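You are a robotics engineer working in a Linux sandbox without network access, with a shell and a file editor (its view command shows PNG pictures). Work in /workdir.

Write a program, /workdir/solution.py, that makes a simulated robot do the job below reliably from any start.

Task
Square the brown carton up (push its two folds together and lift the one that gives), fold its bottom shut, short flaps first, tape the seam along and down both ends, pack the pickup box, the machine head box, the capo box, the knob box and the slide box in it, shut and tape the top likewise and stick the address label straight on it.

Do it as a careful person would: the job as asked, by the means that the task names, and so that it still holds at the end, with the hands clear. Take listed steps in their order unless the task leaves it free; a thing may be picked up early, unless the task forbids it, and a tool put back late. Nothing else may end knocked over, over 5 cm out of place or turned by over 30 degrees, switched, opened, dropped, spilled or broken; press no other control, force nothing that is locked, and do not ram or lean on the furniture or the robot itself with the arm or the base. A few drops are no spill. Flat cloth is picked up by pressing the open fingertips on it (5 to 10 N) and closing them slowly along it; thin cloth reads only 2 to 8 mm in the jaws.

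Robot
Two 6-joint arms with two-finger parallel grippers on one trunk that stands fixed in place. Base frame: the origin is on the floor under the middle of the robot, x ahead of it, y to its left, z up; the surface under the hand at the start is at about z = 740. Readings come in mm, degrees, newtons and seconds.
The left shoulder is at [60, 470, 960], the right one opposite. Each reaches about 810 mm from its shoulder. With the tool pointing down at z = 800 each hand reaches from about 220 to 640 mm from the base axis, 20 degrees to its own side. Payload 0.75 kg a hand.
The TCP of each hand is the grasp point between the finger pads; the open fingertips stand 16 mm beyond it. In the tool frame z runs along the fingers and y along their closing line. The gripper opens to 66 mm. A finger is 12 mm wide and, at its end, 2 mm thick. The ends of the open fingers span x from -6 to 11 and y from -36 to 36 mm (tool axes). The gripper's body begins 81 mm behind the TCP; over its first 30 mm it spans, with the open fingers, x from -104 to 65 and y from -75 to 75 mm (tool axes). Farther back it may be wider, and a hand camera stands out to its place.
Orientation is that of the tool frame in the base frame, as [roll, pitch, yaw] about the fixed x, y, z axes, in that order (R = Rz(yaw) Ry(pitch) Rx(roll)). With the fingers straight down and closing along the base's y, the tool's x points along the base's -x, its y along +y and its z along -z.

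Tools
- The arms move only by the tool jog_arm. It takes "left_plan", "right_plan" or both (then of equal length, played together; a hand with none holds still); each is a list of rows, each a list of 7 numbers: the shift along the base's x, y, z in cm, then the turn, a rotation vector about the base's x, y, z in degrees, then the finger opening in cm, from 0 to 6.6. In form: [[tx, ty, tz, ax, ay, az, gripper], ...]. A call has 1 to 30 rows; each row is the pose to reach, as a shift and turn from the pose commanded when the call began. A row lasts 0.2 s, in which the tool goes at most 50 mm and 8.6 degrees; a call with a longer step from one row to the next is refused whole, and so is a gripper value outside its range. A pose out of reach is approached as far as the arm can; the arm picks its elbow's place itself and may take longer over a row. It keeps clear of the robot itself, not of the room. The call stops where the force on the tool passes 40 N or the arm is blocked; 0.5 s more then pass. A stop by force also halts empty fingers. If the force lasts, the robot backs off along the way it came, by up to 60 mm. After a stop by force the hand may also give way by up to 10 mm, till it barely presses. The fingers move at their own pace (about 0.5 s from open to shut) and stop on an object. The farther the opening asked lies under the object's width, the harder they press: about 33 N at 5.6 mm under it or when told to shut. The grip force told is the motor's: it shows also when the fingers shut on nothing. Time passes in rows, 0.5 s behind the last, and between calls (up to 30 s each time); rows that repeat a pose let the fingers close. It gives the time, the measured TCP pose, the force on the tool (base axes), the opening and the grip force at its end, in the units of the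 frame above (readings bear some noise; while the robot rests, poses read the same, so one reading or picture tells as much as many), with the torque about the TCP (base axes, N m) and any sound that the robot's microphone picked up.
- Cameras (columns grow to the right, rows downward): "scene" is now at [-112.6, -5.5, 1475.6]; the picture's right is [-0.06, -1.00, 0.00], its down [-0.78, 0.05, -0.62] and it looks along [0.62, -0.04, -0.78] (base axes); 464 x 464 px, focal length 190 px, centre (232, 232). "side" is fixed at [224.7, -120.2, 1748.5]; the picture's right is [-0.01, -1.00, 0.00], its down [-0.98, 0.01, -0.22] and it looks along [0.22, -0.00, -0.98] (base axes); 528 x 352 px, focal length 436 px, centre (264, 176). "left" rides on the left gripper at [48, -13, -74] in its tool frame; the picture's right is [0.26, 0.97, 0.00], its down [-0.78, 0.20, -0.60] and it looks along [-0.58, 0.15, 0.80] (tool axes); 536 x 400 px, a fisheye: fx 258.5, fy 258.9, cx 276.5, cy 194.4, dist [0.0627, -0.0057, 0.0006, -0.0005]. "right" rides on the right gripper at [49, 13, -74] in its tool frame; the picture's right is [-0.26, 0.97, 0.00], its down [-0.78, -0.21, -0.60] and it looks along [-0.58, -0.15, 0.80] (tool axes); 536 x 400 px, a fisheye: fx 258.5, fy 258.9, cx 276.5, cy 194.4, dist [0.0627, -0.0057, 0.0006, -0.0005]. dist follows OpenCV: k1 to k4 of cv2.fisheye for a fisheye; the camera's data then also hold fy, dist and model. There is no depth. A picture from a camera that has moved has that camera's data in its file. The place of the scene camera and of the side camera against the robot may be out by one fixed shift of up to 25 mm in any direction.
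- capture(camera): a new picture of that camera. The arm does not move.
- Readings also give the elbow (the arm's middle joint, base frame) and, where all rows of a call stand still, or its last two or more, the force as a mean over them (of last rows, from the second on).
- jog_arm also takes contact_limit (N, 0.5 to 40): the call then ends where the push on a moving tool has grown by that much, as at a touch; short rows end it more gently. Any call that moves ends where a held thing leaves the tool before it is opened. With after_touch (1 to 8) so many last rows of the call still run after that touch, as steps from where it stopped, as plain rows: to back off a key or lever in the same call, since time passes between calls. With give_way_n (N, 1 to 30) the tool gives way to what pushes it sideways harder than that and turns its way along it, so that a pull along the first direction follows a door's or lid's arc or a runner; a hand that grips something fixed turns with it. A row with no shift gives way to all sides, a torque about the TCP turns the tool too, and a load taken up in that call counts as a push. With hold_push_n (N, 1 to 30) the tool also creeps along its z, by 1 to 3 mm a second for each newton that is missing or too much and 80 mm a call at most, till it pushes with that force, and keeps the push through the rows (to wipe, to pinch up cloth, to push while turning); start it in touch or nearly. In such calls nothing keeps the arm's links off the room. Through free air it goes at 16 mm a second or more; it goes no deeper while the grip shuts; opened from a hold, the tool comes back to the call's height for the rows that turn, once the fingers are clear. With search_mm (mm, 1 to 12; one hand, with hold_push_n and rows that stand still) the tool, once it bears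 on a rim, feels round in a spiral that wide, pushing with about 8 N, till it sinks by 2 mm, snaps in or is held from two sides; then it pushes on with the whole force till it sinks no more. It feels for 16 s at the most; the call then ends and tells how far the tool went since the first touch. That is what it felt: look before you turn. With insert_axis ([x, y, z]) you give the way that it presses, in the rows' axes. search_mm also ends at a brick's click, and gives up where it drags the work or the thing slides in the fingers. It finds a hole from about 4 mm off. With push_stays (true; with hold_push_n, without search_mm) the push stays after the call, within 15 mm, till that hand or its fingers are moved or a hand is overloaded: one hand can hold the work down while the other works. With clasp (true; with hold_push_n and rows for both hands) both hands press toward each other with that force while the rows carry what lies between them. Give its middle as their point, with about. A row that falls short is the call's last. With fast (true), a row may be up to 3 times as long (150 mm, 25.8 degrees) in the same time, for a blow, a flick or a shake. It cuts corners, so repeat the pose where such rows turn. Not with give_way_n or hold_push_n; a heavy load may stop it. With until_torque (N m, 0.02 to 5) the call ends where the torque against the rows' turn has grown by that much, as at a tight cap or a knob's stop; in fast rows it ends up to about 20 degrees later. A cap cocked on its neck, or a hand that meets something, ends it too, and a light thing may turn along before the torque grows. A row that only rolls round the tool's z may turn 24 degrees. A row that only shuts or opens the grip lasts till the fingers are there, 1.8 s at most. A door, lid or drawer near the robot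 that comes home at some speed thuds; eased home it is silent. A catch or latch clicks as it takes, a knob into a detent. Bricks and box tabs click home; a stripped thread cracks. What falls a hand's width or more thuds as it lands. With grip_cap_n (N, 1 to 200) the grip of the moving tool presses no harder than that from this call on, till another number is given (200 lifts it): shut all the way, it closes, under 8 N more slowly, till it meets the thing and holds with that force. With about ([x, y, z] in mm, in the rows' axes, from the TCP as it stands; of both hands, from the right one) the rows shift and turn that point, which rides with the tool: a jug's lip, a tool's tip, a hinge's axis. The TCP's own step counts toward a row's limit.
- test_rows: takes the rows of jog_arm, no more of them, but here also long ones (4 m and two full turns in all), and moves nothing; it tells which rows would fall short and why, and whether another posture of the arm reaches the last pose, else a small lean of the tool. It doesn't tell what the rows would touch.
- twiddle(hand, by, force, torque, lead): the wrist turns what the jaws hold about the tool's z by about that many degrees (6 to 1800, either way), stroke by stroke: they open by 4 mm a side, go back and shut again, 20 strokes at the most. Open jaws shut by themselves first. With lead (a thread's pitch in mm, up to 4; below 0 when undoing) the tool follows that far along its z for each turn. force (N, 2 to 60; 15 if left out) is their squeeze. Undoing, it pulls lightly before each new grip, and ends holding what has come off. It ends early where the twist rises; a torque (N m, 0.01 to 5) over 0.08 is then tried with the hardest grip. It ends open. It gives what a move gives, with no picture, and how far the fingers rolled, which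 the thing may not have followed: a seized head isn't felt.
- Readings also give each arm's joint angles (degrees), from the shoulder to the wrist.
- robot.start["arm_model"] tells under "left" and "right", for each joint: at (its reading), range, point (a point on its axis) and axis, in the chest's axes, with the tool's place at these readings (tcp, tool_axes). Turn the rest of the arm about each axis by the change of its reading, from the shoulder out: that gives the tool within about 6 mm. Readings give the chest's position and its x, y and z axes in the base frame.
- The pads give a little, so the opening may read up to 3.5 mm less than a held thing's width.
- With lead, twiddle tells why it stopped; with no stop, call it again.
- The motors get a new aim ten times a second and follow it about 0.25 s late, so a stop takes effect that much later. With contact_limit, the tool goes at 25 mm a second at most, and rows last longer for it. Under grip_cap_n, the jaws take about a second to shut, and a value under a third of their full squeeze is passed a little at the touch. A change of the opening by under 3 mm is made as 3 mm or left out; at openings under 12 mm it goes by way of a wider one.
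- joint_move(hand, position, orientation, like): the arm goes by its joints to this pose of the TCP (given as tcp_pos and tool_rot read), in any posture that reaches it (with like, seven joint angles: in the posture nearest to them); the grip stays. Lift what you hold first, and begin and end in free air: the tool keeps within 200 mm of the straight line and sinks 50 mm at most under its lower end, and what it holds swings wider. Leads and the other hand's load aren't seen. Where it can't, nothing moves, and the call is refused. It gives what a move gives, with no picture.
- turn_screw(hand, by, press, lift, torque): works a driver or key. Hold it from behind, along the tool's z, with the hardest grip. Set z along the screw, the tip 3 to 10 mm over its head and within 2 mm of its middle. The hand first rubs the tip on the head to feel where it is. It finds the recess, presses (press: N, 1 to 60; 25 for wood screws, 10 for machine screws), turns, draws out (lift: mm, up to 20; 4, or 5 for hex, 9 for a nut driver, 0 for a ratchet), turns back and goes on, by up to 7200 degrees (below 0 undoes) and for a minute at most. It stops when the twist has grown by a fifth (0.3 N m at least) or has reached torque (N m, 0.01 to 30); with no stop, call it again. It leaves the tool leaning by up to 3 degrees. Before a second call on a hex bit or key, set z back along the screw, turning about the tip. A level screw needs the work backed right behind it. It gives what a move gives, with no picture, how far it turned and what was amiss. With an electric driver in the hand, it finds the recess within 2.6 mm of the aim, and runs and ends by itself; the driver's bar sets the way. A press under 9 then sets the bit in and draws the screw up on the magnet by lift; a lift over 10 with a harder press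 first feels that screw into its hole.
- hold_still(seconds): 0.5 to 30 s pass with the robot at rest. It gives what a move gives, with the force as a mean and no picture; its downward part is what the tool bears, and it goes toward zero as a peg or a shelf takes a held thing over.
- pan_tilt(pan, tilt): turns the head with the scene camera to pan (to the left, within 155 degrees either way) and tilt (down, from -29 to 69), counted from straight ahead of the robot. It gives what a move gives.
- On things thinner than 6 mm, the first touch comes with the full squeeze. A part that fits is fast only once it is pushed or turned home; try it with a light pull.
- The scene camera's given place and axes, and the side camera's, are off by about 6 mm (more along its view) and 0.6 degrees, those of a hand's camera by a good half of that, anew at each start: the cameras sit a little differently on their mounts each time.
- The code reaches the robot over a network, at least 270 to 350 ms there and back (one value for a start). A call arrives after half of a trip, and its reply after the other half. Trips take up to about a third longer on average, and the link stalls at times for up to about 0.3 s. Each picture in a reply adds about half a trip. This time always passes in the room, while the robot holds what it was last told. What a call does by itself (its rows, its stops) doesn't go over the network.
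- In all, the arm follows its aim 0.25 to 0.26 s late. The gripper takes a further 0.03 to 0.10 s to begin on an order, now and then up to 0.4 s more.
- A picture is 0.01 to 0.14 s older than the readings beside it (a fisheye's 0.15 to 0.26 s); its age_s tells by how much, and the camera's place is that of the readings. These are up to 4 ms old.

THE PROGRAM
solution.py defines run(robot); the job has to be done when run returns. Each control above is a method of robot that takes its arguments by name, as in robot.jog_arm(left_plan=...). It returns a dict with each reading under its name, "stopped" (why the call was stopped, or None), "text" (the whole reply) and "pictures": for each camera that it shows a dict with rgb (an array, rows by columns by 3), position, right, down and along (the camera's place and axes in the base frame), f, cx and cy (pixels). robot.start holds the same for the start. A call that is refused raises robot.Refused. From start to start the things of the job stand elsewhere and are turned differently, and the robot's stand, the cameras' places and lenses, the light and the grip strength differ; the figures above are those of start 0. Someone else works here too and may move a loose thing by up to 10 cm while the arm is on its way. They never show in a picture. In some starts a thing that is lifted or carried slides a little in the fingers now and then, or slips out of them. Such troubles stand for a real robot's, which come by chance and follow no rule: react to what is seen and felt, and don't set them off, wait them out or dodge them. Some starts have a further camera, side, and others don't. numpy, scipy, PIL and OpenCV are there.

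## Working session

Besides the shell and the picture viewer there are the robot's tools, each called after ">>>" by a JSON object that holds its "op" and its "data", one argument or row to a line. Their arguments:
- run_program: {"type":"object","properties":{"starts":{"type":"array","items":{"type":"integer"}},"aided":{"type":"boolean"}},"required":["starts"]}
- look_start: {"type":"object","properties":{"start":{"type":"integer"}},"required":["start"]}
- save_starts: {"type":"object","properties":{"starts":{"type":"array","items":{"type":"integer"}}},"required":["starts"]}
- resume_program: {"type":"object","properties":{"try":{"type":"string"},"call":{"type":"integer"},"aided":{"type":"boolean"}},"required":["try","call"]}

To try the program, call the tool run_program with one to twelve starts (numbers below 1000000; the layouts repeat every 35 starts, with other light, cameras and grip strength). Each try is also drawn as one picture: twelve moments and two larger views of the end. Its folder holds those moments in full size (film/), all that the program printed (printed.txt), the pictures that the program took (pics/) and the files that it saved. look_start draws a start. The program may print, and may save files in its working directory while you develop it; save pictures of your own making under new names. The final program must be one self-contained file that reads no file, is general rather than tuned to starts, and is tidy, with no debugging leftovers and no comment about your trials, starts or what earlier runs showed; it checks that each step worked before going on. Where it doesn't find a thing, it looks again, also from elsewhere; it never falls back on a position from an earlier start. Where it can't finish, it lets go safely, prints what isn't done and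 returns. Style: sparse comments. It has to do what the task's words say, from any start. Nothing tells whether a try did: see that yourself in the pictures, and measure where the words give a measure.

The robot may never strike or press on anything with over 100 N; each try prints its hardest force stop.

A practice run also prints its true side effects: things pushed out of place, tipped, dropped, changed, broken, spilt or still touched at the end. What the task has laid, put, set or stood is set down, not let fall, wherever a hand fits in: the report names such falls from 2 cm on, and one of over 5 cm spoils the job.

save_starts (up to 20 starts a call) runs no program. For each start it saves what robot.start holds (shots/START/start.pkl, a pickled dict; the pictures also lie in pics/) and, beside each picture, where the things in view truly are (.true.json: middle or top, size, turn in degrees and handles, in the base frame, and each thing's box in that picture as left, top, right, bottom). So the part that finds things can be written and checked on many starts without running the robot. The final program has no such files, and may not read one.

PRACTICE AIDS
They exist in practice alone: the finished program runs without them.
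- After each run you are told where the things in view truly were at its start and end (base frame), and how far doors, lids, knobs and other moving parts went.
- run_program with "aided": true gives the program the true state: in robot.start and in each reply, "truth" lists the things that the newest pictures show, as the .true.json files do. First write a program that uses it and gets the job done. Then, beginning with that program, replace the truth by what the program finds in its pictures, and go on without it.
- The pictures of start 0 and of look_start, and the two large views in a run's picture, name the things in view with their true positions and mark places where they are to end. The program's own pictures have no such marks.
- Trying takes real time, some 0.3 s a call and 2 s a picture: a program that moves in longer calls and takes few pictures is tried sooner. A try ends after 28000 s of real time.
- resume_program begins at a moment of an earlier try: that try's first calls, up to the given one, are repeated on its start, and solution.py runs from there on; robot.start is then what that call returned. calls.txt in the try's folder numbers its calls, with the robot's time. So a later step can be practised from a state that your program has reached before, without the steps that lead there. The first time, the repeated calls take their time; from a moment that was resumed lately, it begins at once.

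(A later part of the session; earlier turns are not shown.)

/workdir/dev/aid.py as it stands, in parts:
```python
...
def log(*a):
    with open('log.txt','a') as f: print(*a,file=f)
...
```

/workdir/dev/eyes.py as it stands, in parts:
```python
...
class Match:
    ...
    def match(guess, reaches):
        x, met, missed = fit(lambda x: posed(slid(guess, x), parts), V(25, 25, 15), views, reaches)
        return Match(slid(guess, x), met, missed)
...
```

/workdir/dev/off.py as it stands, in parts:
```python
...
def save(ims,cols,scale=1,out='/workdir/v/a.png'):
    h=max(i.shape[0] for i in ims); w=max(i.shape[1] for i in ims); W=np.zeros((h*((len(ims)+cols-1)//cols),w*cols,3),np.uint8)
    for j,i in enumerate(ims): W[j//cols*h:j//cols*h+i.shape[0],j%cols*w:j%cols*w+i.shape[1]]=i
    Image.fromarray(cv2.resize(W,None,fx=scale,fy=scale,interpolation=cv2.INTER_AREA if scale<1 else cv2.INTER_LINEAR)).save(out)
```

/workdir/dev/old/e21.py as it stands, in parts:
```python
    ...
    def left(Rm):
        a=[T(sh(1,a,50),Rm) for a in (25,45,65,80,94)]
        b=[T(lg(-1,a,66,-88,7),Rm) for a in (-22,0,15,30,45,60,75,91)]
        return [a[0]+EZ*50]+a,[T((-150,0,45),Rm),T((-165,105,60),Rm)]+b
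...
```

```bash
cd /workdir; cut -c1-155 runs/081_start22/log.txt | sed 's/ tilt90.*//; s/ w2[0-9]//'; grep steady runs/076_start22/log.txt | cut -c1-80
```

```text
steady #415 l e[ 4.7 -0.8 32.8] F[-7.6  0.3 18.3] w0  | C[316, -229, 871] yaw-51
(-122, 3, -60) #416 r e[-0.   0.1  6.8] F[ 7.9 -3.9 -2.3] roller[-121.1    1.9   11.1] 12rip  | C[316, -229, 871] yaw-51
      21.8 [-0.3 -0.1  0.1] TRUE tilt -61.6 roller [-117.4    1.3   13. ] side 0.6 91
(-132, 3, -67) #418 r e[-2.5 -1.4 -0. ] F[ 7.9 -5.7 -4.7] roller[-136.6   -0.3   -0.2] 12rip  | C[316, -229, 871] yaw-51
      21.8 [0.3 0.3 0.1] TRUE tilt -65.4 roller [-134.9   -2.    -2.2] side -1.0 91
[(-122, 0, -67), (-112, -4, -67)] #420 r e[-7.5 -3.7 -1.8] F[-12.4   6.   -4. ] roller[-123.8   -1.9  -12.4] 13rip  | C[316, -229, 871] yaw-51
      22.9 [ 0.6  0.4 -0.1] TRUE tilt -58.5 roller [-132.6   -1.8  -29.3] side 2.2 90
(-110, -18, -67) #422 r e[-7.8 -3.7  2. ] F[-7.6  0.4 -1.7] roller[-122.8   -0.   -23.6] 14rip  | C[317, -230, 871] yaw-50
      22.9 [ 0.6  0.4 -0.1] TRUE tilt -57.9 roller [-133.7    2.2  -41.2] side 1.3 91
(-107, -36, -67) #424 r e[-10.5  -3.6  -1.9] F[-7.3  0.8 -1.7] roller[-122.2   -0.1  -45.2] 14rip  | C[317, -230, 871] yaw-50
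      22.9 [ 0.8  0.6 -0.1] TRUE tilt -58.5 roller [-132.6    2.2  -61.3] side 1.3 91
(-150, -40, -62) #426 r e[-2.1 -2.5 -2.6] F[ 8.2 -5.8 -5.1] roller[-154.1   -2.7  -45.3] 14rip  | C[317, -230, 871] yaw-50
      22.8 [0.3 0.1 0.1] TRUE tilt -54.5 roller [-167.2    3.4  -61.6] side 1.1 89
(-180, 0, -30) #428 r e[-2.3 -1.2 -2.3] F[-4.1  3.4 -4.2] roller[-184.7   -1.7   -3.2] 14rip  | C[317, -230, 871] yaw-50
      22.8 [ 0.1  0.1 -0.1] TRUE tilt -22.9 roller [-203.6    3.4   -8.3] side 0.2 90
(-190, 85, 0) #430 r e[-1.7  0.7  2.4] F[-1.5  3.5 -3.6] roller[-193.     1.8   87.6] 14rip snap | C[317, -230, 871] yaw-50
      22.8 [-0.1  0.1 -0. ] TRUE tilt 6.4 roller [-211.6    6.4   94.5] side 1.2 92
begin aim left 1.3 [0] 20 [ 31.8  -1.8 100.5  40.4  62.6 -65.4]
    alt 2.293 0.32 0.07
    alt 0.0 0.32 0.32
  see carton #437 48/101 [470.9  52.1 922. ] 5 S skew 72(87.6) flaps [ 92.  27. -46. 114.]([89.9, 89.9, 90.1, 90.2]) err[119.  -19.3] 109.4
steady #411 l e[ 2.5 -0.2 19.1] F[-2.7  1.2 13. ] w0  | C[316, -228, 871] yaw-51
```

```bash
cd /workdir/runs/081_start22; ls pics | tr '\n' ' '; python3 - <<'EOF'
from PIL import Image
import glob
fs=sorted(glob.glob('pics/*side.png'))
ims=[Image.open(f).convert('RGB').crop((215,100,315,200)).resize((320,320),Image.LANCZOS) for f in (fs[-9],fs[-2])]
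ims+=[Image.open(sorted(glob.glob('pics/*left.png'))[-1]).convert('RGB').resize((428,320)),Image.open(fs[-1]).convert('RGB').crop((110,90,310,290)).resize((320,320),Image.LANCZOS)]
W=Image.new('RGB',(1390,320)); x=0
for m in ims: W.paste(m,(x,0)); x+=m.width
W.save('/workdir/v/a.png')
EOF
```

```text
466_side.json 466_side.png 468_side.json 468_side.png 470_side.json 470_side.png 472_side.json 472_side.png 474_side.json 474_side.png 476_side.json 476_side.png 478_side.json 478_side.png 480_side.json 480_side.png 483_scene.json 483_scene.png 484_side.json 484_side.png 485_left.json 485_left.png 486_right.json 486_right.png 
```

View /workdir/v/a.png

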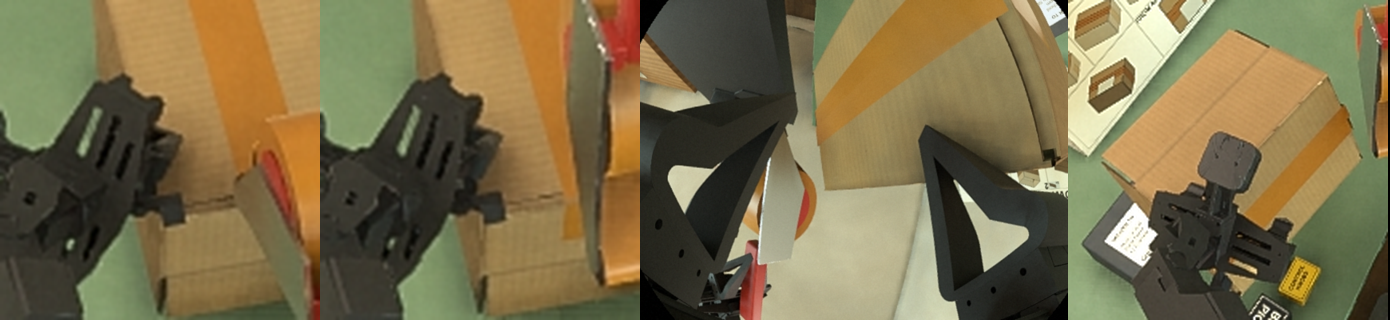

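```bash
cd /workdir/runs; python3 - <<'EOF'
import re,glob,collections,numpy as np
D=collections.defaultdict(list)
for f in glob.glob('075_*/log.txt'):
    for l in open(f):
        m=re.match(r'([a-z ]+\d?) #\d+ ',l)
        if m and not l.startswith(('tape','gripped')):
            for h,e,F in re.findall(r'([lr]) e\[([^\]]*)\] F\[([^\]]*)\]',l): D[m.group(1)+' '+h].append(round(np.linalg.norm([float(x) for x in F.split()])))
print('; '.join(f"{k}: {sorted(v)[::-1][:7]}" for k,v in D.items() if max(v)>9))
EOF
grep -E "^begin run_tape" 075_*/log.txt | cut -c1-70
```

```text
down l: [18, 15, 14, 13, 10, 10, 9]; down r: [11, 10, 9, 9, 7, 7, 7]; drag1 l: [16, 12, 11]; drag1 r: [27, 18, 16, 14, 13, 12]; felt l: [20, 17, 16, 15, 14, 13, 12]; stop l: [21, 15, 12, 12, 11, 11, 10]; touch l: [15, 13, 13, 12]; touch r: [22, 18, 15, 15]; lifted l: [19, 18, 15, 14]; lifted r: [11, 9, 8, 8]; cradled l: [16, 14, 12, 11, 7]; cradled r: [36, 29, 29, 26, 20]; creased l: [14, 13, 12, 10, 9]; creased r: [27, 23, 22, 21, 19]; upended r: [31, 4, 2, 2, 1, 1, 1]; short flaps l: [10, 8, 6, 4, 4]; wedge r: [19, 14, 10, 7, 6]; near flap l: [18, 18, 17, 15, 11]; near flap r: [12, 11, 11, 8, 2]; far flap l: [18, 16, 14, 14, 13]; far flap r: [20, 15, 12, 12, 11]; span l: [17, 17, 16, 15, 15, 15]; steady l: [16, 15, 15, 14]; clasp1 l: [24, 22, 21, 21, 19, 18]; clasp1 r: [18, 18, 17, 16, 15, 15]; clasp2 l: [18, 17, 16, 16, 15, 15]; clasp2 r: [13, 11, 11, 10, 9, 9]; clasp3 l: [23, 23, 18, 16, 16, 13]; clasp3 r: [16, 14, 14, 12, 11, 9]; spread1 r: [11, 10, 9]; raking l: [12]
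075_start13/log.txt:begin run_tape left 3.2 [2] 36 [ 47.5  46.6  50.  
075_start13/log.txt:begin run_tape left 2.3 [2] 36 [ 47.5  44.   54.8 
075_start22/log.txt:begin run_tape left 2.1 [1] 36 [47.5 40.4 60.8 55.
075_start22/log.txt:begin run_tape left 0.1 [1] 36 [47.3 40.4 60.8 55.
075_start22/log.txt:begin run_tape left 1.6 [0] 36 [  47.7   46.5   65
075_start22/log.txt:begin run_tape left 0.0 [0] 36 [  47.4   46.5   65
075_start3/log.txt:begin run_tape left 4.6 [2] 36 [  48.1   42.9   56.
075_start3/log.txt:begin run_tape left 3.4 [2] 36 [  48.1   40.9   59.
075_start3/log.txt:begin run_tape left inf None 36 None
```

```bash
cd /workdir; ls; ls dev; wc -l dev/*.py; cat dev/mk.sh; ls runs | tail -20
```

```text
__pycache__
dev
pics
runs
shots
solution.py
start0
v
aid.py
base.py
cam.py
cart.py
ck.py
clasp.py
col.py
core.py
d.sh
da.sh
dbg.py
dry.py
eyes.py
f1.py
f2.py
f3.py
f4.py
feas.py
first.py
flap.py
gp.py
gunlib.py
gunpos.py
guns.pkl
job.py
kin.py
l.sh
lay.py
lib0.py
mk.sh
mont.py
off.py
old
ortho.py
p.sh
pic.py
pics.sh
plans.py
q.sh
rp.py
sight.py
stub.py
t1.py
t2.py
t3.py
t4.py
t5.py
t6.py
things.py
tl.sh
v1.py
v2.py
v3.py
v4.py
v5.py
v6.py
v7.py
v8.py
v9.py
x1.py
x2.py
x3.py
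   107 dev/aid.py
   593 dev/base.py
    24 dev/cam.py
    15 dev/cart.py
     8 dev/ck.py
    22 dev/clasp.py
    35 dev/col.py
   526 dev/core.py
    10 dev/dbg.py
    49 dev/dry.py
   473 dev/eyes.py
    24 dev/f1.py
     6 dev/f2.py
     8 dev/f3.py
    17 dev/f4.py
    19 dev/feas.py
     1 dev/first.py
    52 dev/flap.py
     8 dev/gp.py
    15 dev/gunlib.py
    15 dev/gunpos.py
   735 dev/job.py
    32 dev/kin.py
    30 dev/lay.py
    48 dev/lib0.py
    18 dev/mont.py
    12 dev/off.py
    17 dev/ortho.py
    18 dev/pic.py
   259 dev/plans.py
    47 dev/rp.py
   160 dev/sight.py
    51 dev/stub.py
     4 dev/t1.py
     4 dev/t2.py
    12 dev/t3.py
    12 dev/t4.py
     5 dev/t5.py
    29 dev/t6.py
    90 dev/things.py
    10 dev/v1.py
    48 dev/v2.py
    17 dev/v3.py
    21 dev/v4.py
    14 dev/v5.py
    12 dev/v6.py
    21 dev/v7.py
     6 dev/v8.py
    10 dev/v9.py
    10 dev/x1.py
    18 dev/x2.py
     1 dev/x3.py
  3798 total
#!/bin/bash
# mk.sh [-c ckpt.pkl] [-l last] files...
cd /workdir/dev; CK=None; LAST=99
if [ "$1" = "-c" ]; then CK="'$(base64 -w0 /workdir/$2)'"; python3 -c "import pickle;print('resume at call',pickle.load(open('/workdir/$2','rb')))"; shift; shift; fi
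if [ "$1" = "-l" ]; then LAST=$2; shift; shift; fi
(cat core.py aid.py; echo "CKPT=$CK; LAST=$LAST"; cat things.py sight.py eyes.py plans.py job.py "$@") > ../solution.py; python3 -m py_compile ../solution.py; cp ../solution.py /tmp/dry/
071_start26
071_start29
071_start8
072_start20
073_start22
073_start26
073_start3
074_start22
074_start26
074_start3
075_start13
075_start22
075_start26
075_start3
076_start22
077_start22
078_start22
079_start22
080_start22
081_start22
```

```bash
cd /workdir/dev; cat plans.py
```

```text
# ---------------------------------------------------------------- plans: ways to do a move, each a list of legs

def inside(frame, plans):
    return [[[frame @ pose for pose in leg] for leg in plan] for plan in plans]


def around(pose, xs, ys, turns):
    """Places near a pose, as (cost, pose)."""
    return [(np.hypot(x, y) / 3 + abs(yaw), place(*(pose.p + V(x, y, 0)), pose.yaw + yaw)) for x, y, yaw in product(xs, ys, turns)]


def stop_plans(flat):
    """Shut fingers stand on the table against the carton's left fold."""
    def plan(head, roll):
        at = lambda s, z, lean: resting(V(s - LONG, 0, z), pointing(head, lean, roll), 0)
        return [[at(-16, 70, 32), at(-16, 14, 32)], [at(-16, -6, 32), at(7, -6, 32)], [at(4, -5, 41)], [at(-25, 15, 38)]]
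    return inside(flat, [plan(head, roll) for head in (0, -12, 12, -24, 24) for roll in (90, -90)])


def prise_plans(flat, squeeze):
    """Open fingers push the right fold in and lift it."""
    def plan(lean):
        at = lambda x, z: resting(V(x, 0, z), pointing(180, lean), 66)
        end = LONG + 2 * WIDE
        arc = lambda skew, more: at(LONG + 2 * WIDE * cosd(skew) - more, 2 * WIDE * sind(skew) - 6)
        return [[at(end + 16, 70), at(end + 16, 14)], [at(end + 16, -4), at(end - 18, -3)],
                [at(end - squeeze + 8, 12), at(end - squeeze, 26), arc(18, squeeze), arc(30, squeeze - 12), arc(42, 20)],
                [arc(skew, 14) for skew in (56, 70, 85)], [arc(60, 0), arc(40, -10), arc(30, -40)]]
    return inside(flat, [plan(lean) for lean in (49, 45, 53)])


def cradle_plans(tube, skew):
    """Open fingers take the upper right edge, bring it upright and bear down on it."""
    def plan(head, roll):
        def at(angle, deep, down=0.0):
            R = pointing(180 + head, min(55, 90 - angle / 2), roll)
            return tip(V(LONG + 163 * cosd(angle), 0, CARD + 163 * sind(angle) - down) + R[:, 2] * deep, R)
        arc = [at(angle, 24, max(0, angle - 50) * 0.2) for angle in np.linspace(min(skew + 8, 88), 90, 5)]
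        firm = arc[-1] + V(6, 0, -9)
        return [[at(skew, -30) + EZ * 50, at(skew, -25)], [at(skew, 15), *arc, firm],
                [firm + V(6, 0, 12), firm + V(18, 0, 24), firm + V(60, 0, 55)]]
    return inside(tube, [plan(head, roll) for head in (0, 8, -8) for roll in (90, -90)])


def crease_plans(tube):
    """Shut fingers fold the left short flap in, which then keeps the tube square."""
    def plan(head, lean):
        R = pointing(head, lean)
        at = lambda a: tip(V(-LONG + 55 * sind(a) - 7 * cosd(a), 4 - HIGH / 2 - 55 * cosd(a) - 7 * sind(a), 80), R)
        return [[at(-25) + V(-35, 0, 70), at(-25) - EX * 15], [at(a) for a in (-15, 10, 35, 60, 80, 100, 118)],
                [at(80), at(40), at(5), at(-25) + V(-35, 0, 70)]]
    return inside(tube, [plan(head, lean) for lean in (68, 64, 60) for head in (55, 48, 63)])


def upend_way(carton, goal):
    """The carton's middle on the way from lying to standing."""
    start, end = (rim @ Pose((0, 0, -HIGH / 2)) for rim in (carton.rim, goal))
    level = lambda pose: Pose(V(*pose.p[:2], TABLE + (128 if carton.floored else 175)), pose.R)
    return [start, start + EZ * 25, *(level(start.toward(end, t)) for t in (0.25, 0.5, 0.75)), end + EZ * 24, end + EZ * 10, end]


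def upend_plans(carton, goal):
    """Pinch the upper long flap of the lying carton and stand the carton on its other end."""
    start, *carry, end = upend_way(carton, goal)

    def plan(slant, side, pitch):
        hold = Pose((WIDE * cosd(carton.skew), WIDE * sind(carton.skew), HIGH / 2 + 50),
                    axes(V(-sind(slant), 0, -cosd(slant)), y=EY * side))
        grip = start @ hold.turned(-EX * pitch, hold.p)
        return [[grip @ Pose((0, 0, -62 / cosd(slant / 1.3)))], [grip], [pose @ hold for pose in carry], [end @ hold],
                [end @ hold + EZ * 75]]
    return [plan(slant * side, side, pitch) for pitch in (0, 10) for slant in (0, 18, 30, -16) for side in (1, -1)]


def short_flap_plans(rim):
    """The upper of two open fingers folds the left short flap."""
    def plan(lean, roll):
        at = lambda a: finger(on_flap(0, a, 66 * cosd(lean) - 1, 20, 3), pointing(0, lean, roll), EZ)
        return [[at(-20) + EZ * 70, at(-20)], [at(a) for a in (0, 20, 40, 60, 75, 90)], [at(60), at(20) + V(-30, 0, 25)]]
    return inside(rim, [plan(lean, roll) for lean in (42, 38, 34) for roll in (90, -90)])


def wedge_plans(rim):
    """Open fingers fold the right short flap, then hold both down from the gap between them."""
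    def plan(head, y):
        R = pointing(head, 0)
        at = lambda a: tip(on_flap(1, a, 66, y, 3) - EX * 34, R)
        return [[at(-24) + EZ * 45, at(-24)], [at(a) for a in (0, 20, 40, 60, 75, 90)],
                [tip(V(x, y, z), R) for x, z in ((12, -11), (-14, -13), (-3, -27))], [tip(V(10, y + 10, 95), R)]]
    return inside(rim, [plan(head, 44) for head in (90, -90)])


def near_flap_plans(rim, angle):
    """One of two open fingers folds the near long flap and bears down on it."""
    def plan(head, lean):
        at = lambda a, r, roll: finger(on_flap(2, a, r, -80), Rx(roll) @ pointing(head, lean), EY)
        fold = [at(*key) for key in ((0, 64, 0), (20, 64, 5), (40, 64, 10), (60, 62, 15), (75, 60, 20), (90, 60, 24))]
        return [[at(angle - 28, 64, 0) + V(-45, 0, 25), at(angle - 28, 64, 0)], fold + [fold[-1] - EZ * 19],
                [fold[-1] + V(0, -15, 75)]]
    return inside(rim, [plan(head, lean) for head in (0, -10, 10, -20) for lean in (45, 38, 52)])


def far_flap_plans(rim, angle):
    """Shut fingers draw the far long flap down."""
    def plan(head, lean):
        R = pointing(head, lean, head - 90)
        at = lambda a: tip(on_flap(3, a, 62, -60, 6), R)
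        return [[tip(V(-30, 110 - angle, 100), R), at(angle - 30)], [at(a) for a in (0, 20, 40, 60, 75, 90)] + [at(90) - EZ * 10],
                [at(70), at(35) + EZ * 20, tip(V(20, 70, 110), R)]]
    return inside(rim, [plan(head, lean) for head, lean in ((130, 25), (125, 30), (120, 35), (145, 25), (160, 30))])


def span_plans(rim):
    """Open fingers press both long flaps down across the seam."""
    def plan(head, lean, roll):
        at = lambda z: tip(V(-30, 0, z), pointing(head, lean, roll))
        return [[at(100), at(72)], [at(30), at(-25)], [at(45)]]
    return inside(rim, [plan(head, lean, roll) for roll in (0, 180) for lean in (45, 38, 52) for head in (0, -10, 10)])


def steady_plans(rim):
    """Shut fingers bear on the carton's top beside the gun's way."""
    def plan(x, head, lean, roll):
        at = lambda z: tip(V(x, 60, z), pointing(head, lean, roll))
        return [[at(45)], [at(-18)], [at(60)]]
    return inside(rim, [plan(x, head, lean, roll) for x in (-60, -30) for head in (-50, -35, -65)
                        for lean in (55, 45) for roll in (90, -90, 0)])


TAPE_WAY = [[(165, 45, 15), (165, -52, 15), (140, -52, 15)], [(96, -52, 15), (96, -34, 15)],
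            [(96, -5, 15), (116, 4, 15), (124, 14, 15), (121, 22, 15), (111, 21, 15), (106, 3, 15), (32, 3, 12)],
            [(-40, 3, -12), (-100, 3, -38), (-122, 3, -50), (-138, 4, -52), (-138, -4, -52), (-118, -12, -52), (-112, -30, -52),
             (-110, -55, -52)], [(-150, -55, -52), (-180, 0, -30), (-190, 85, 0)]]


def tape_plans(rim, hold):
    return inside(rim, [[[gun_at(*key) @ hold for key in leg] for leg in TAPE_WAY]])


def clasp_way(start, end, quarter):
    """The point between the hands, as they move the carton and turn it by a quarter or not at all."""
    high = TABLE + 166
    heights = [start.p[2] + 18, high - 8, high, high, high, high - 25, end.p[2] + 15] if quarter else [start.p[2] + 8] * 7
    return [Pose(V(*(start.p + (end.p - start.p) * t)[:2], z), Rz(start.yaw + wrap(end.yaw - start.yaw) * t) @ Rx(-quarter * t))
            for t, z in zip((0, 0, 0.1, 0.3, 0.5, 0.7, 0.9, 1, 1), (start.p[2], *heights, end.p[2]))]


def clasp_plans(arm, start, end, quarter):
    """One hand's part in moving the carton between two hands that press on its end walls."""
    first, *carry, last = clasp_way(start, end, quarter)

    def plan(slant, bias, roll):
        up = Rx(bias + quarter / 2) @ EZ
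        R = axes(EX * arm.side * cosd(slant) - up * sind(slant), x=-up) @ Rz(roll)
        hand = lambda off: tip(-EX * arm.side * (LONG + 2 + off + 3 * sind(slant)), R)
        return [[first @ hand(30) + EZ * 40, first @ hand(18)], [first @ hand(-14)], [pose @ hand(-14) for pose in carry],
                [last @ hand(-14)], [last @ hand(25), last @ hand(50) + EZ * 30]]
    return [plan(slant, bias, roll) for bias in (0, 15, -15, 28, -28) for slant in ((46, 52) if quarter else (40, 32, 25))
            for roll in (90, -90)]


def spread_plans(arm, rim, angle):
    """Each hand bends one long flap outward from within."""
    k, heads, leans = (3, (0, -12, 12), (33, 38, 28)) if arm.side > 0 else (2, (90, 105, 120), (22, 30, 15))

    def plan(head, lean, roll):
        at = lambda a: tip(on_flap(k, a, 66, -20, -4), pointing(head, lean, roll))
        return [[at(angle + 13) + EZ * 60, at(angle + 13)], [at(a) for a in (-2, -16, -30, -45)], [at(-25), at(-8) + EZ * 45]]
    return inside(rim, [plan(head, lean, roll) for roll in (0, 180, 90, -90) for lean in leans for head in heads
                        if roll != 180 or k == 2])


def drag_plans(arm, start, end, xs):
    """Fingertips press on the flat carton and take it along."""
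    way = [start.toward(end, t) for t in (0.25, 0.5, 0.75, 1)]

    def plan(spot, head, lean, roll):
        R = pointing(heading((start @ spot + end @ spot) / 2 - arm.shoulder) + head, lean, roll)
        at = lambda frame, z: tip(frame @ spot + EZ * z, R)
        lag = 7 * unit(end @ spot - start @ spot + EZ * 1e-6)
        return [[at(start, 75), at(start, 13)], [at(frame, 13) + lag for frame in way], [at(end, 0), at(end, 75)]]
    return [plan(V(x, y, 9), head, lean, roll) for y in (0, 40) for x in xs
            for lean in (8, 16, 24, 33, 42) for head in (0, 30, -30) for roll in (0, 180)]


def box_holds(size, packing=False):
    """Ways to take a box across its width, the plainest first, as the tool in the box's frame."""
    most = min(16, size[0] / 2 - 18)
    if packing:
        keys = [(lean, 180, -most) for lean in (0, 10, 18)]
    else:
        keys = [(lean, roll, 8 * sind(lean)) for lean in (0, 14, 28, 40) for roll in (0, 180)]
        keys += [(40, 0, -most / 2), (45, 0, -most / 2), (45, 180, -most / 2), (50, 0, -most / 2), (48, 0, 16 - size[0] / 2)]
    return [place(0, 0, 0, end) @ tip(V(x, 0, size[2] / 2 - 17), pointing(0, lean, roll))
            for lean, roll, x in keys for end in (0, 180)]


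def rake_plans(arm, box, size, hook, out):
    """Shut fingers draw a far box against a direction: by the far edge of one end, which also turns it, or by its top."""
    x, y, _ = box.R.T @ out

    def plan(end, head, lean):
        R = pointing(heading(box.p - arm.shoulder) + head, lean)
        point = box @ V(end * (size[0] / 2 - (11 if hook else 18)), np.sign(y) * (size[1] / 2 if hook else 4 * abs(y)), size[2] / 2)
        at = lambda ahead, z: tip(point + out * ahead + EZ * z, R)
        first, depth = (24, -8) if hook else (4, -5)
        return [[at(first, 75), at(first, 20)], [at(first, depth)], [at(first - 68, depth)], [at(first - 62, 70)]]
    ends = [end for end in (-np.sign(x), np.sign(x)) if end * x < 0.3]
    return [plan(end, head, lean) for end in ends for lean in (42, 47, 51, 35, 29, 23) for head in (0, 12, -12, 30)
            if abs(y) > 0.5 or not hook]


def finger_balls(tool, opening):
    points = [(0, side * (opening / 2 + out), z) for side in (1, -1) for out, z in ((2, 10), (7, -8))]
    return np.column_stack([tool @ np.array(points), [5, 9] * 2])


def over(tool, height, tilt):
    """A pose above another; a tilt on the way keeps the wrist from passing through its straight."""
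    return tool.turned(unit(np.cross(EZ, tool.R[:, 2])) * tilt * height / 150, tool.p) + EZ * height


def gun_plans(gun):
    """Where the wrist can't roll as far as the handle asks, the fingers take it askew and turn it."""
    def plan(lean, tilt, skew):
        tool = gun @ Pose((-52, -18.4, 0), pointing(skew, lean, 180))
        return [[over(tool, 100, tilt), over(tool, 50, tilt)], [tool + EZ * 2], [over(tool, z, tilt) for z in (80, 150)]]
    return [plan(lean, tilt, skew) for skew in (0, 8, -8) for tilt in (0, 20, -20) for lean in (48, 44, 53, 40)]


def label_holds():
    return [tip(V(17 - LABEL[0] / 2, 0, 0), pointing(0, 63, roll) @ Ry(skew))
            for skew in (0, 15, -15, 30, -30) for roll in (90, -90)]


def label_spot(rim, arm):
    """The label's place on the near long flap, turned as a hand brings it."""
    return rim @ place(0, -WIDE / 2, CARD / 2, 90 - 90 * arm.side)


def peel_plan(label, hold):
    at = lambda back, z: label @ (hold + V(-back, 0, z))
    return [[at(70, 50), at(40, 3)], [at(0, 3)], [at(10, 6), at(60, 20), at(105, 40), at(115, 130)]]


def lay_plan(spot, hold):
    """The drooping label meets the carton with its free end first."""
    at = lambda ahead, z: spot @ (hold + V(ahead, 0, z))
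    return [[at(27, 110), at(27, 80)], [at(27, 64), at(18, 50), at(8, 32), at(2, 16), at(0, 6)], [at(-18, 11), at(-50, 16), at(-90, 70)]]


def dab_plans(spot, xs):
    """Shut fingertips press the label down, a strip at a time; a wipe would drag the carton along."""
    def plan(head, lean, roll):
        at = lambda x, z: tip(V(x, 0, z), pointing(head, lean, roll))
        return [[at(xs[0] + 25, 70), at(xs[0], 25)], [at(x, z) for x in xs for z in (12, -8, 12)][:-1], [at(xs[-1], 70)]]
    return inside(spot, [plan(head, lean, roll) for head in (150, 180, 120) for lean in (30, 20, 40) for roll in (0, 90, -90)])
```

```bash
cd /workdir/dev; sed -n 1,400p job.py
```

```text
# ---------------------------------------------------------------- the job

GUN_BALLS = np.array([(*ROLL, 62), (*ROLLER, 30), (90, -30, 0, 35), (-130, -18, 0, 20)], float)
ON_SIDE = Pose((0, HIGH / 2 - 64, WIDE + 2))
STACKS = (("machine head box", "capo box", "knob box"), ("pickup box", "slide box"))


class Job:
    def __init__(self, robot):
        self.rig = Rig(robot)
        self.left, self.right = self.rig.arms
        self.room, self.eyes = self.rig.room, Eyes(self.rig)
        self.hold = self.gun_home = self.sticker = self.work = self.lying = None
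        self.packed, self.claims = {}, {}

    @property
    def carton(self):
        return self.eyes.carton

    def steps(self):
        return [("find the things", self.eyes.survey), ("make room", self.make_room), ("square the carton up", self.square),
                ("stand it bottom up", self.upend), ("fold the bottom shut", self.fold_shut), ("tape the bottom", self.tape),
                ("turn it on its side", self.turn_on_side), ("stand it upright", self.upend), ("spread the flaps", self.spread),
                ("pack the boxes", self.pack), ("fold the top shut", self.fold_shut), ("tape the top", self.tape),
                ("stick the label on", self.label)]

    # -- small means

    def retry(self, action, times, failure):
        """Repeat an action till it tells that its aim is reached."""
        for attempt in range(times):
            try:
                if action(attempt):
                    return
            except Mishap as mishap:
                print("trying again:", mishap)
                log('MISHAP', mishap)
                self.draw_back()
        raise Trouble(failure)

    def draw_back(self):
        for arm in self.rig.arms:
            for way in (EZ * 70 - arm.aim.R[:, 2] * 40, EZ * 70, -arm.aim.R[:, 2] * 60):
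                if arm.aim.p[2] < 1020 and arm.follow(dense([arm.aim, arm.aim + way])):
                    with suppress(Mishap):
                        self.rig.move({arm: arm.aim + way}, step=12)
                    break

    def together(self, ways, **options):
        """Both hands through their legs at once, whatever the legs' lengths."""
        count = max(map(len, ways.values()))
        self.rig.move({arm: [way[min(k, len(way) - 1)] for k in range(count)] for arm, way in ways.items()}, **options)

    def feel(self, poses, push):
        """Go down from some poses till each hand bears with some force on what lies there. Gives the further shifts."""
        idle, shifts = {arm: arm.force[2] for arm in poses}, {arm: np.zeros(3) for arm in poses}
        for _ in range(4 if DRY else 8):
            lacking = {arm: push - (arm.force[2] - idle[arm]) for arm in poses if arm.force[2] - idle[arm] < push - 2}
            if not lacking:
                break
            for arm in lacking:
                shifts[arm] = shifts[arm] - EZ * np.clip(lacking[arm] / 2.5, 2, 4)
            self.rig.move({arm: poses[arm] + shifts[arm] for arm in lacking})
        return shifts

    def heard(self):
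        return re.findall(r"rip|snap", " ".join(self.rig.sounds))

    # -- the small boxes

    def outline(self, pose, size, ends=0.0, sides=0.0):
        """Points all over a box's top, with margins."""
        return pose @ np.array([(x * (size[0] / 2 + ends), y * (size[1] / 2 + sides), size[2] / 2 - 8)
                                for x in np.linspace(-1, 1, 5) for y in np.linspace(-1, 1, 4)])

    def spots(self, name, centre, claimed=False):
        """Free places for a box on the table, the nearest to a point first."""
        size, free = self.eyes.sizes[name], self.eyes.free & ~np.asarray(claimed)
        blocks = [block for other, block in self.room.items() if other not in ("table", "stand", name)]
        fingers = [(box, V(36, self.eyes.sizes[other][1] + 44, 80)) for other, box in self.eyes.boxes.items() if other != name]
        gaps, clear = gauge(blocks), gauge(blocks + fingers)
        grid = GRID[::3, ::3][ndimage.binary_erosion(free, iterations=5)[::3, ::3]] + EZ * (TABLE + size[2] / 2)
        grid = grid[(clear(dots(grid)) > size[1] / 2) & (grid[:, 0] < 620)]
        for point in sorted(grid, key=lambda p: np.linalg.norm(p[:2] - centre)):
            for spot in (place(*point, yaw) for yaw in range(0, 360, 30)):
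                outline = self.outline(spot, size, 6, 6)
                if (charted(free, outline[None]).all() and clear(dots(outline)).min() > 3
                        and gaps(dots(self.outline(spot, size, -20, 20))).min() > 3):
                    yield spot

    def reachable(self, arm, tool, name, limit=28, ignore=(), height=85):
        return bool(arm.postures(tool)) and self.rig.rate(arm, [tool + EZ * height, tool], ("table", name, *ignore))[0] < limit

    def pickable(self, name, arm, box=None, limit=28, packing=False):
        """The holds by which an arm can take a box, those with room for the fingers first."""
        box, size = box or self.eyes.boxes[name], self.eyes.sizes[name]
        gaps = self.room.gauge(("table", name))
        rooms = [(gaps(finger_balls(box @ hold, min(66, size[1] + 24))).min(), hold) for hold in box_holds(size, packing)]
        for room, hold in sorted(rooms, key=lambda pair: pair[0] < 3):
            if room > -4 and self.reachable(arm, box @ hold, name, limit):
                yield hold

    def pick(self, name, arm, hold):
        """Grip a box. False where it lies otherwise than was thought."""
        size, box, rig = self.eyes.sizes[name], self.eyes.boxes[name], self.rig
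        rig.begin(arm, [[[box @ hold + EZ * 85, box @ hold]]], min(66, size[1] + 24), ("table", name))
        for height, slack in ((32, 25), (0, 7)):
            rig.settle(arm)
            seen = self.eyes.look_at_box(name, arm)
            if seen is None or max(seen.gap(box)) > slack or np.any(self.eyes.sizes[name] != size):
                self.draw_back()
                return False
            box = seen
            rig.move({arm: box @ hold + EZ * height}, step=16 if height else 8)
        if DRY: globals()["HELD"] = size[1]
        if not size[1] - 7 < rig.fingers(arm, 0) < size[1] + 6:
            rig.fingers(arm, 66)
            raise Mishap(f"the {name} isn't gripped")
        note(self, 'gripped ' + name, arm)
        del self.room[name]
        middle = hold.inv() @ (V(-1, 0, 1)[:, None] * EX * (size[0] - size[1]) / 2)
        arm.bear(0.1, np.column_stack([middle, [size[1] * 0.65] * 3]))
        return True

    def set_down(self, name, arm, hold, goal, ignore=()):
        rig, tool = self.rig, goal() @ hold
        above = 968 - tool.p[2] if ignore else 70
        rig.begin(arm, [[[tool + EZ * above, tool + EZ * 20]]], None, ("table", *BOXES, *ignore))
        rig.settle(arm)
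        hold = self.eyes.box_in_hand(name, arm, hold)
        tool = goal(arm) @ hold
        rig.move({arm: [tool + EZ * above, tool + EZ * 22]}, step=12)
        rig.settle(arm)
        note(self, 'over', arm)
        rig.move({arm: tool - EZ * 2}, step=5)
        note(self, 'down', arm)
        if arm.now.p[2] > tool.p[2] + 14:
            raise Mishap(f"the {name} doesn't go down")
        self.eyes.put_box(name, arm.now @ hold.inv())
        arm.bear()
        rig.fingers(arm, min(66, self.eyes.sizes[name][1] + 16))
        with suppress(Mishap):
            rig.move({arm: tool + EZ * above}, step=15)

    def carry(self, name, arm, hold, goal, ignore=()):
        """Take a box and set it down where goal() tells, or else back where it was. Tells whether it got there."""
        if not self.pick(name, arm, hold):
            return False
        size, origin = self.eyes.sizes[name], self.eyes.boxes[name]
        for attempt in range(5):
            try:
                self.rig.move({arm: arm.aim + EZ * max(0, (845 if attempt == 0 else 968) - arm.aim.p[2])}, step=16)
                self.set_down(name, arm, hold, *((goal, ignore) if attempt < 3 else (lambda *_: origin,)))
                return attempt < 3
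            except Mishap as mishap:
                log('CARRY', mishap, arm.width)
                if self.rig.fingers(arm, 0) < size[1] - 9:
                    arm.bear()
                    self.eyes.put_box(name, arm.now @ hold.inv())
                    raise Mishap(f"the {name} has slipped out") from None
        raise Trouble(f"the {name} can't be set down")

    def relocate(self, name, centre, claimed=False, suits=None):
        """Move a box to a free place on the table with whichever arm can."""
        suits = suits or (lambda spot: any(self.pickable(name, self.left, spot, 16)))
        for arm in self.rig.arms:
            holds = list(islice(self.pickable(name, arm), 6))
            for spot in islice(self.spots(name, centre, claimed), 400) if holds else ():
                hold = next((hold for hold in holds if self.reachable(arm, spot @ hold, name, 22)), None)
                if hold and suits(spot):
                    log('relocate', name, arm.name, self.eyes.boxes[name].p, spot.p, spot.yaw)
                    self.eyes.stand_back(self.rig.other(arm))
                    self.carry(name, arm, hold, lambda *_: spot)
                    return True
        return False

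    def rake(self, name):
        """Draw a box nearer that neither hand can take, clear of the other boxes if that can be done."""
        box, size, rig, ignore = self.eyes.boxes[name], self.eyes.sizes[name], self.rig, ("table", name)
        for shoved, swerve, hook, arm in product(((), BOXES), (0, 30, -30, 55, -55), (True, False), rig.arms):
            out = Rz(swerve) @ unit((box.p - arm.shoulder) * V(1, 1, 0))
            ahead = self.outline(box - out * 55, size)
            if self.room.gauge((*ignore, *shoved))(dots(ahead)).min() < 0 or not charted(self.eyes.top, ahead[None] - EX * 25).all():
                continue
            plan = rig.choose(arm, rake_plans(arm, box, size, hook, out), ignore)[1]
            if plan:
                log('rake', name, arm.name, swerve, hook, len(shoved))
                self.eyes.stand_back(rig.other(arm))
                rig.begin(arm, [plan], 66, ignore)
                seen = self.eyes.look_at_box(name, arm)
                if seen and seen.gap(box)[0] < 12:
                    near, down, pull, leave = rig.begin(arm, rake_plans(arm, seen, size, hook, out), 0, ignore)
                    rig.move({arm: near[1]})
                    rig.settle(arm)
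                    rig.move({arm: down[0] + EZ * (0 if hook else 12)}, step=6)
                    deeper = np.zeros(3) if hook else self.feel({arm: arm.aim}, 9)[arm] + EZ * 12
                    note(self, 'raking', arm)
                    rig.move({arm: [pull[0] + deeper] + leave}, step=6)
                    self.eyes.put_box(name, seen - out * 48)
                return True
        return False

    def clear(self, views=None):
        """Bring the boxes off the parts of the table that are claimed, and within the left hand's reach."""
        claimed = np.any(list(self.claims.values()), axis=0)
        covered = lambda name: charted(claimed, self.outline(self.eyes.boxes[name], self.eyes.sizes[name])[None]).sum()

        def step(attempt):
            self.eyes.look_at_boxes(None if attempt else views)
            far = [name for name in self.eyes.boxes if "flat" in self.claims and not any(self.pickable(name, self.left))]
            names = sorted((name for name in self.eyes.boxes if covered(name) or name in far), key=covered)
            log('in the way', names, [(n, self.eyes.boxes[n].p, round(self.eyes.boxes[n].yaw)) for n in far])
            return not (any(self.relocate(name, V(380, 260), claimed) for name in names)
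                        or any(self.relocate(name, V(300, 20)) for name in far)
                        or any(self.rake(name) for name in far))
        self.retry(step, 24, "the boxes are in the carton's way")

    # -- making room

    def site(self, name, spots, sweep, tasks):
        """Claim the best of some places for a stage of the work. The places come as (cost, pose);
        sweep(pose) gives the points that the carton passes, tasks(pose) what the arms are to do."""
        ignore = ("table", "carton", *BOXES)
        gaps, best = self.room.gauge(ignore + ("stand",)), (np.inf, None, None)
        for cost, spot in sorted(spots, key=lambda pair: pair[0]):
            if cost >= best[0]:
                break
            shapes = [dots(sweep(spot))]
            gap = gaps(shapes[0]).min()
            cost += max(0, 30 - gap) + 5 * max(0, 14 - gap)
            for arm, plans in tasks(spot):
                if cost < best[0]:
                    more, _, path = self.rig.choose(arm, plans, ignore)
                    cost += more
                    shapes += [np.vstack([arm.balls(q) for q in path])] if path else []
            best = min(best, (cost, spot, shapes), key=lambda b: b[0])
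        if best[1] is None:
            raise Trouble("there is no room to work on the carton")
        log('site', name, round(best[0]), best[1].p, round(best[1].yaw), round(gaps(best[2][0]).min()))
        ring = np.array([Rz(a) @ EX for a in range(0, 360, 30)])
        low = [balls[balls[:, 2] - balls[:, 3] < TABLE + 52] for balls in best[2]]
        self.claims[name] = np.any([patch((balls[:, None, :3] + ring * (balls[:, None, 3:] + 20)).reshape(-1, 3))
                                    for balls in low if len(balls)], axis=0)
        return best[1]

    def lay_out(self):
        """Choose where the carton is to stand, to lie on its side and to be opened."""
        left, right, now = self.left, self.right, self.carton.frame

        def standing(spot):
            low, high = spot + EZ * UPRIGHT, spot + EZ * BOTTOM_UP
            yield from ((left, short_flap_plans(rim)) for rim in (low, high))
            yield from ((left, near_flap_plans(low, -18)), (left, span_plans(low)), (left, steady_plans(low)))
            yield from ((right, far_flap_plans(low, -18)), (right, wedge_plans(low)))
            yield from ((arm, spread_plans(arm, low, 0)) for arm in (left, right))
        self.work = self.site("standing", around(WORK, (0, -12), (0, -15, -30), (0, -5)),
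                              lambda spot: Carton(spot + EZ * UPRIGHT, True, 90, (0, 0, -30, -30), True).sweep([spot, spot]), standing)

        shut = Carton(self.work + EZ * BOTTOM_UP, True, 90, [90] * 4)
        upright, turning = self.work + EZ * UPRIGHT, lambda spot: (shut.frame - EZ * 64, spot @ ON_SIDE, 90)
        self.lying = self.site(
            "lying", around(place(452, -170, TABLE, -66), (0, -15, -30), (0, -15, -30, -45, -60), (0, 7, 14)),
            lambda spot: np.vstack([shut.sweep(clasp_way(*turning(spot))),
                                    Carton(spot, floored=True).sweep(upend_way(Carton(spot, floored=True), upright))]),
            lambda spot: [(arm, clasp_plans(arm, *turning(spot))) for arm in (left, right)]
            + [(right, upend_plans(Carton(spot, floored=True), upright))])

        corners = cuboid((408, 264, 0))[0] + EX * WIDE
        moved = lambda spot: np.linalg.norm(spot @ corners - now @ corners, axis=1).mean()
        spots = [place(x, y, TABLE, yaw) for x in range(350, 451, 20) for y in range(-310, 21, 15)
                 for yaw in {np.clip(now.yaw, -100, -76), -104, -96, -88, -76}]
        return self.site(
            "flat", [(0, now)] + [(4 + moved(spot) / 12, spot) for spot in spots],
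            lambda spot: np.vstack([self.carton.sweep([now, spot])[288 * (spot is not now):],
                                    Carton(spot).sweep(upend_way(Carton(spot), shut.frame))]),
            lambda spot: [(left, stop_plans(spot)), (right, prise_plans(spot, 44)), (left, crease_plans(spot)),
                          (right, upend_plans(Carton(spot, skew=86), shut.frame))])

    def make_room(self):
        self.eyes.look_at_carton()
        goal = self.lay_out()
        self.clear()

        def step(attempt):
            now = self.find_carton().frame
            gap, twist = now.gap(goal)
            if gap < 12 + 3 * attempt and twist < 5 + attempt:
                return True
            self.drag(now, goal, twist > 4 + attempt)
        self.retry(step, 7, "the flat carton doesn't slide")

    def drag(self, start, goal, turning):
        rig, ignore = self.rig, ("table", "carton")
        goal = start.toward(goal, min(1, 35 / max(start.gap(goal)[1], 1)))
        plans = {self.left: drag_plans(self.left, start, goal, (-70, -105)), self.right: drag_plans(self.right, start, goal, (190, 150))}
        if not turning or any(rig.choose(arm, plans[arm], ignore)[1] is None for arm in plans):
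            middle = V(WIDE, 0, 0)
            goal = start + (goal @ middle - start @ middle)
            plans = {self.right: drag_plans(self.right, start, goal, [WIDE])}
        legs = {arm: rig.begin(arm, plans[arm], 40, ignore) for arm in plans}
        rig.move({arm: legs[arm][0] for arm in legs}, step=15)
        deeper = self.feel({arm: legs[arm][0][-1] for arm in legs}, 11)
        note(self, 'drag1', *legs)
        rig.move({arm: [pose + deeper[arm] for pose in legs[arm][1]] for arm in legs}, step=8)
        note(self, 'drag2', *legs)
        rig.move({arm: legs[arm][2] for arm in legs}, step=12)
        self.eyes.expect(frame=goal)

    # -- squaring up

    def square(self):
        def step(attempt):
            skew = self.find_carton().skew
            if skew > 83.5 - max(0, attempt - 4):
                return True
            self.prise(attempt) if skew < 22 else self.crease()
        self.retry(step, 10, "the carton doesn't square up")

    def set_stop(self, plans, grip):
        """The left hand's stop and the right hand's start, both from a close look."""
        rig, ignore = self.rig, ("table", "carton")
        for first in (True, False):
            frame = self.carton.frame
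            stop = rig.begin(self.left, stop_plans(frame), 0, ignore)
            legs = rig.begin(self.right, plans(frame), grip, ignore)
            rig.settle(*rig.arms)
            if first and self.eyes.look_at_carton().frame.gap(frame)[0] < 1.5:
                break
        rig.move({self.left: stop[0][1], self.right: legs[0][1]}, step=12)
        rig.settle(*rig.arms)
        # Fingers that are pushed along the table jam, so they feel for it and then go just over it.
        down, ahead = stop[1][0], stop[2][0] if grip < 66 else stop[1][1]
        rig.move({self.left: down}, step=4)
        clear = EZ * (np.clip(self.left.now.p[2] - down.p[2], 0, 11) + 3)
        note(self, 'felt', self.left)
        rig.move({self.left: [down + clear, ahead + clear, ahead]}, step=4)
        note(self, 'stop', self.left)
        return stop, legs

    def prise(self, attempt):
        rig, left, right = self.rig, self.left, self.right
        stop, (_, touch, lift, swing, leave) = self.set_stop(lambda frame: prise_plans(frame, 44 + 4 * min(attempt, 3)), 66)
        rig.move({right: touch}, step=4)
        note(self, 'touch', left, right)
        rig.move({right: lift}, step=4)
        note(self, 'lifted', left, right)
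        if (right.now.p - right.aim.p) @ self.carton.frame.R[:, 0] < 30:
            self.together({left: stop[2], right: swing}, step=8)
            note(self, 'swung', left, right)
            self.carton.skew = 42.0
        else:
            leave = lift[::-1] + [touch[0] + EZ * 10]
        rig.move({right: leave}, step=10)
        rig.move({left: [stop[3][0], stop[0][0]], right: [right.aim + EZ * 15, right.aim + EZ * 60]}, step=12)

    def crease(self):
        rig, left, right = self.rig, self.left, self.right
        stop, (_, cradle, leave) = self.set_stop(lambda frame: cradle_plans(frame, self.carton.skew), 45)
        rig.move({right: cradle}, step=6)
        note(self, 'cradled', left, right)
        rig.move({left: [stop[3][0], stop[3][0] + EZ * 60]}, step=10)
        self.eyes.expect(skew=90)
        rig.begin(left, crease_plans(self.carton.frame), 0, ("carton",))
        rig.settle(left)
        tube = self.eyes.look_at_carton()
        if abs(tube.skew - 90) < 12:
            near, fold, back = rig.begin(left, crease_plans(tube.frame), 0, ("carton",))
            rig.move({left: near + fold}, step=8)
            note(self, 'creased', left, right)
            rig.move({left: back}, step=12)
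            self.eyes.expect(skew=86, flaps=(50, 0, 0, 0))
        rig.move({right: leave}, step=5)

    # -- turning it

    def upend(self):
        rig, arm = self.rig, self.right

        def step(_):
            carton = self.find_carton()
            if carton.standing:
                self.claims.pop("lying" if carton.floored else "flat", None)
                return True
            goal = self.work + EZ * (UPRIGHT if carton.floored else BOTTOM_UP)
            back, (pinch,), carry, (down,), leave = rig.begin(arm, upend_plans(carton, goal), 34, ("carton",))
            rig.settle(arm)
            rig.move({arm: pinch}, step=10)
            if not 0.5 < rig.fingers(arm, 0) < 7 and not DRY:
                rig.fingers(arm, 34)
                rig.move({arm: back})
                return False
            arm.bear(0.1)
            try:
                rig.move({arm: carry}, step=10, swing=4)
                note(self, 'upended', arm)
                rig.move({arm: down - EZ * 2}, step=4)
            finally:
                arm.bear()
```

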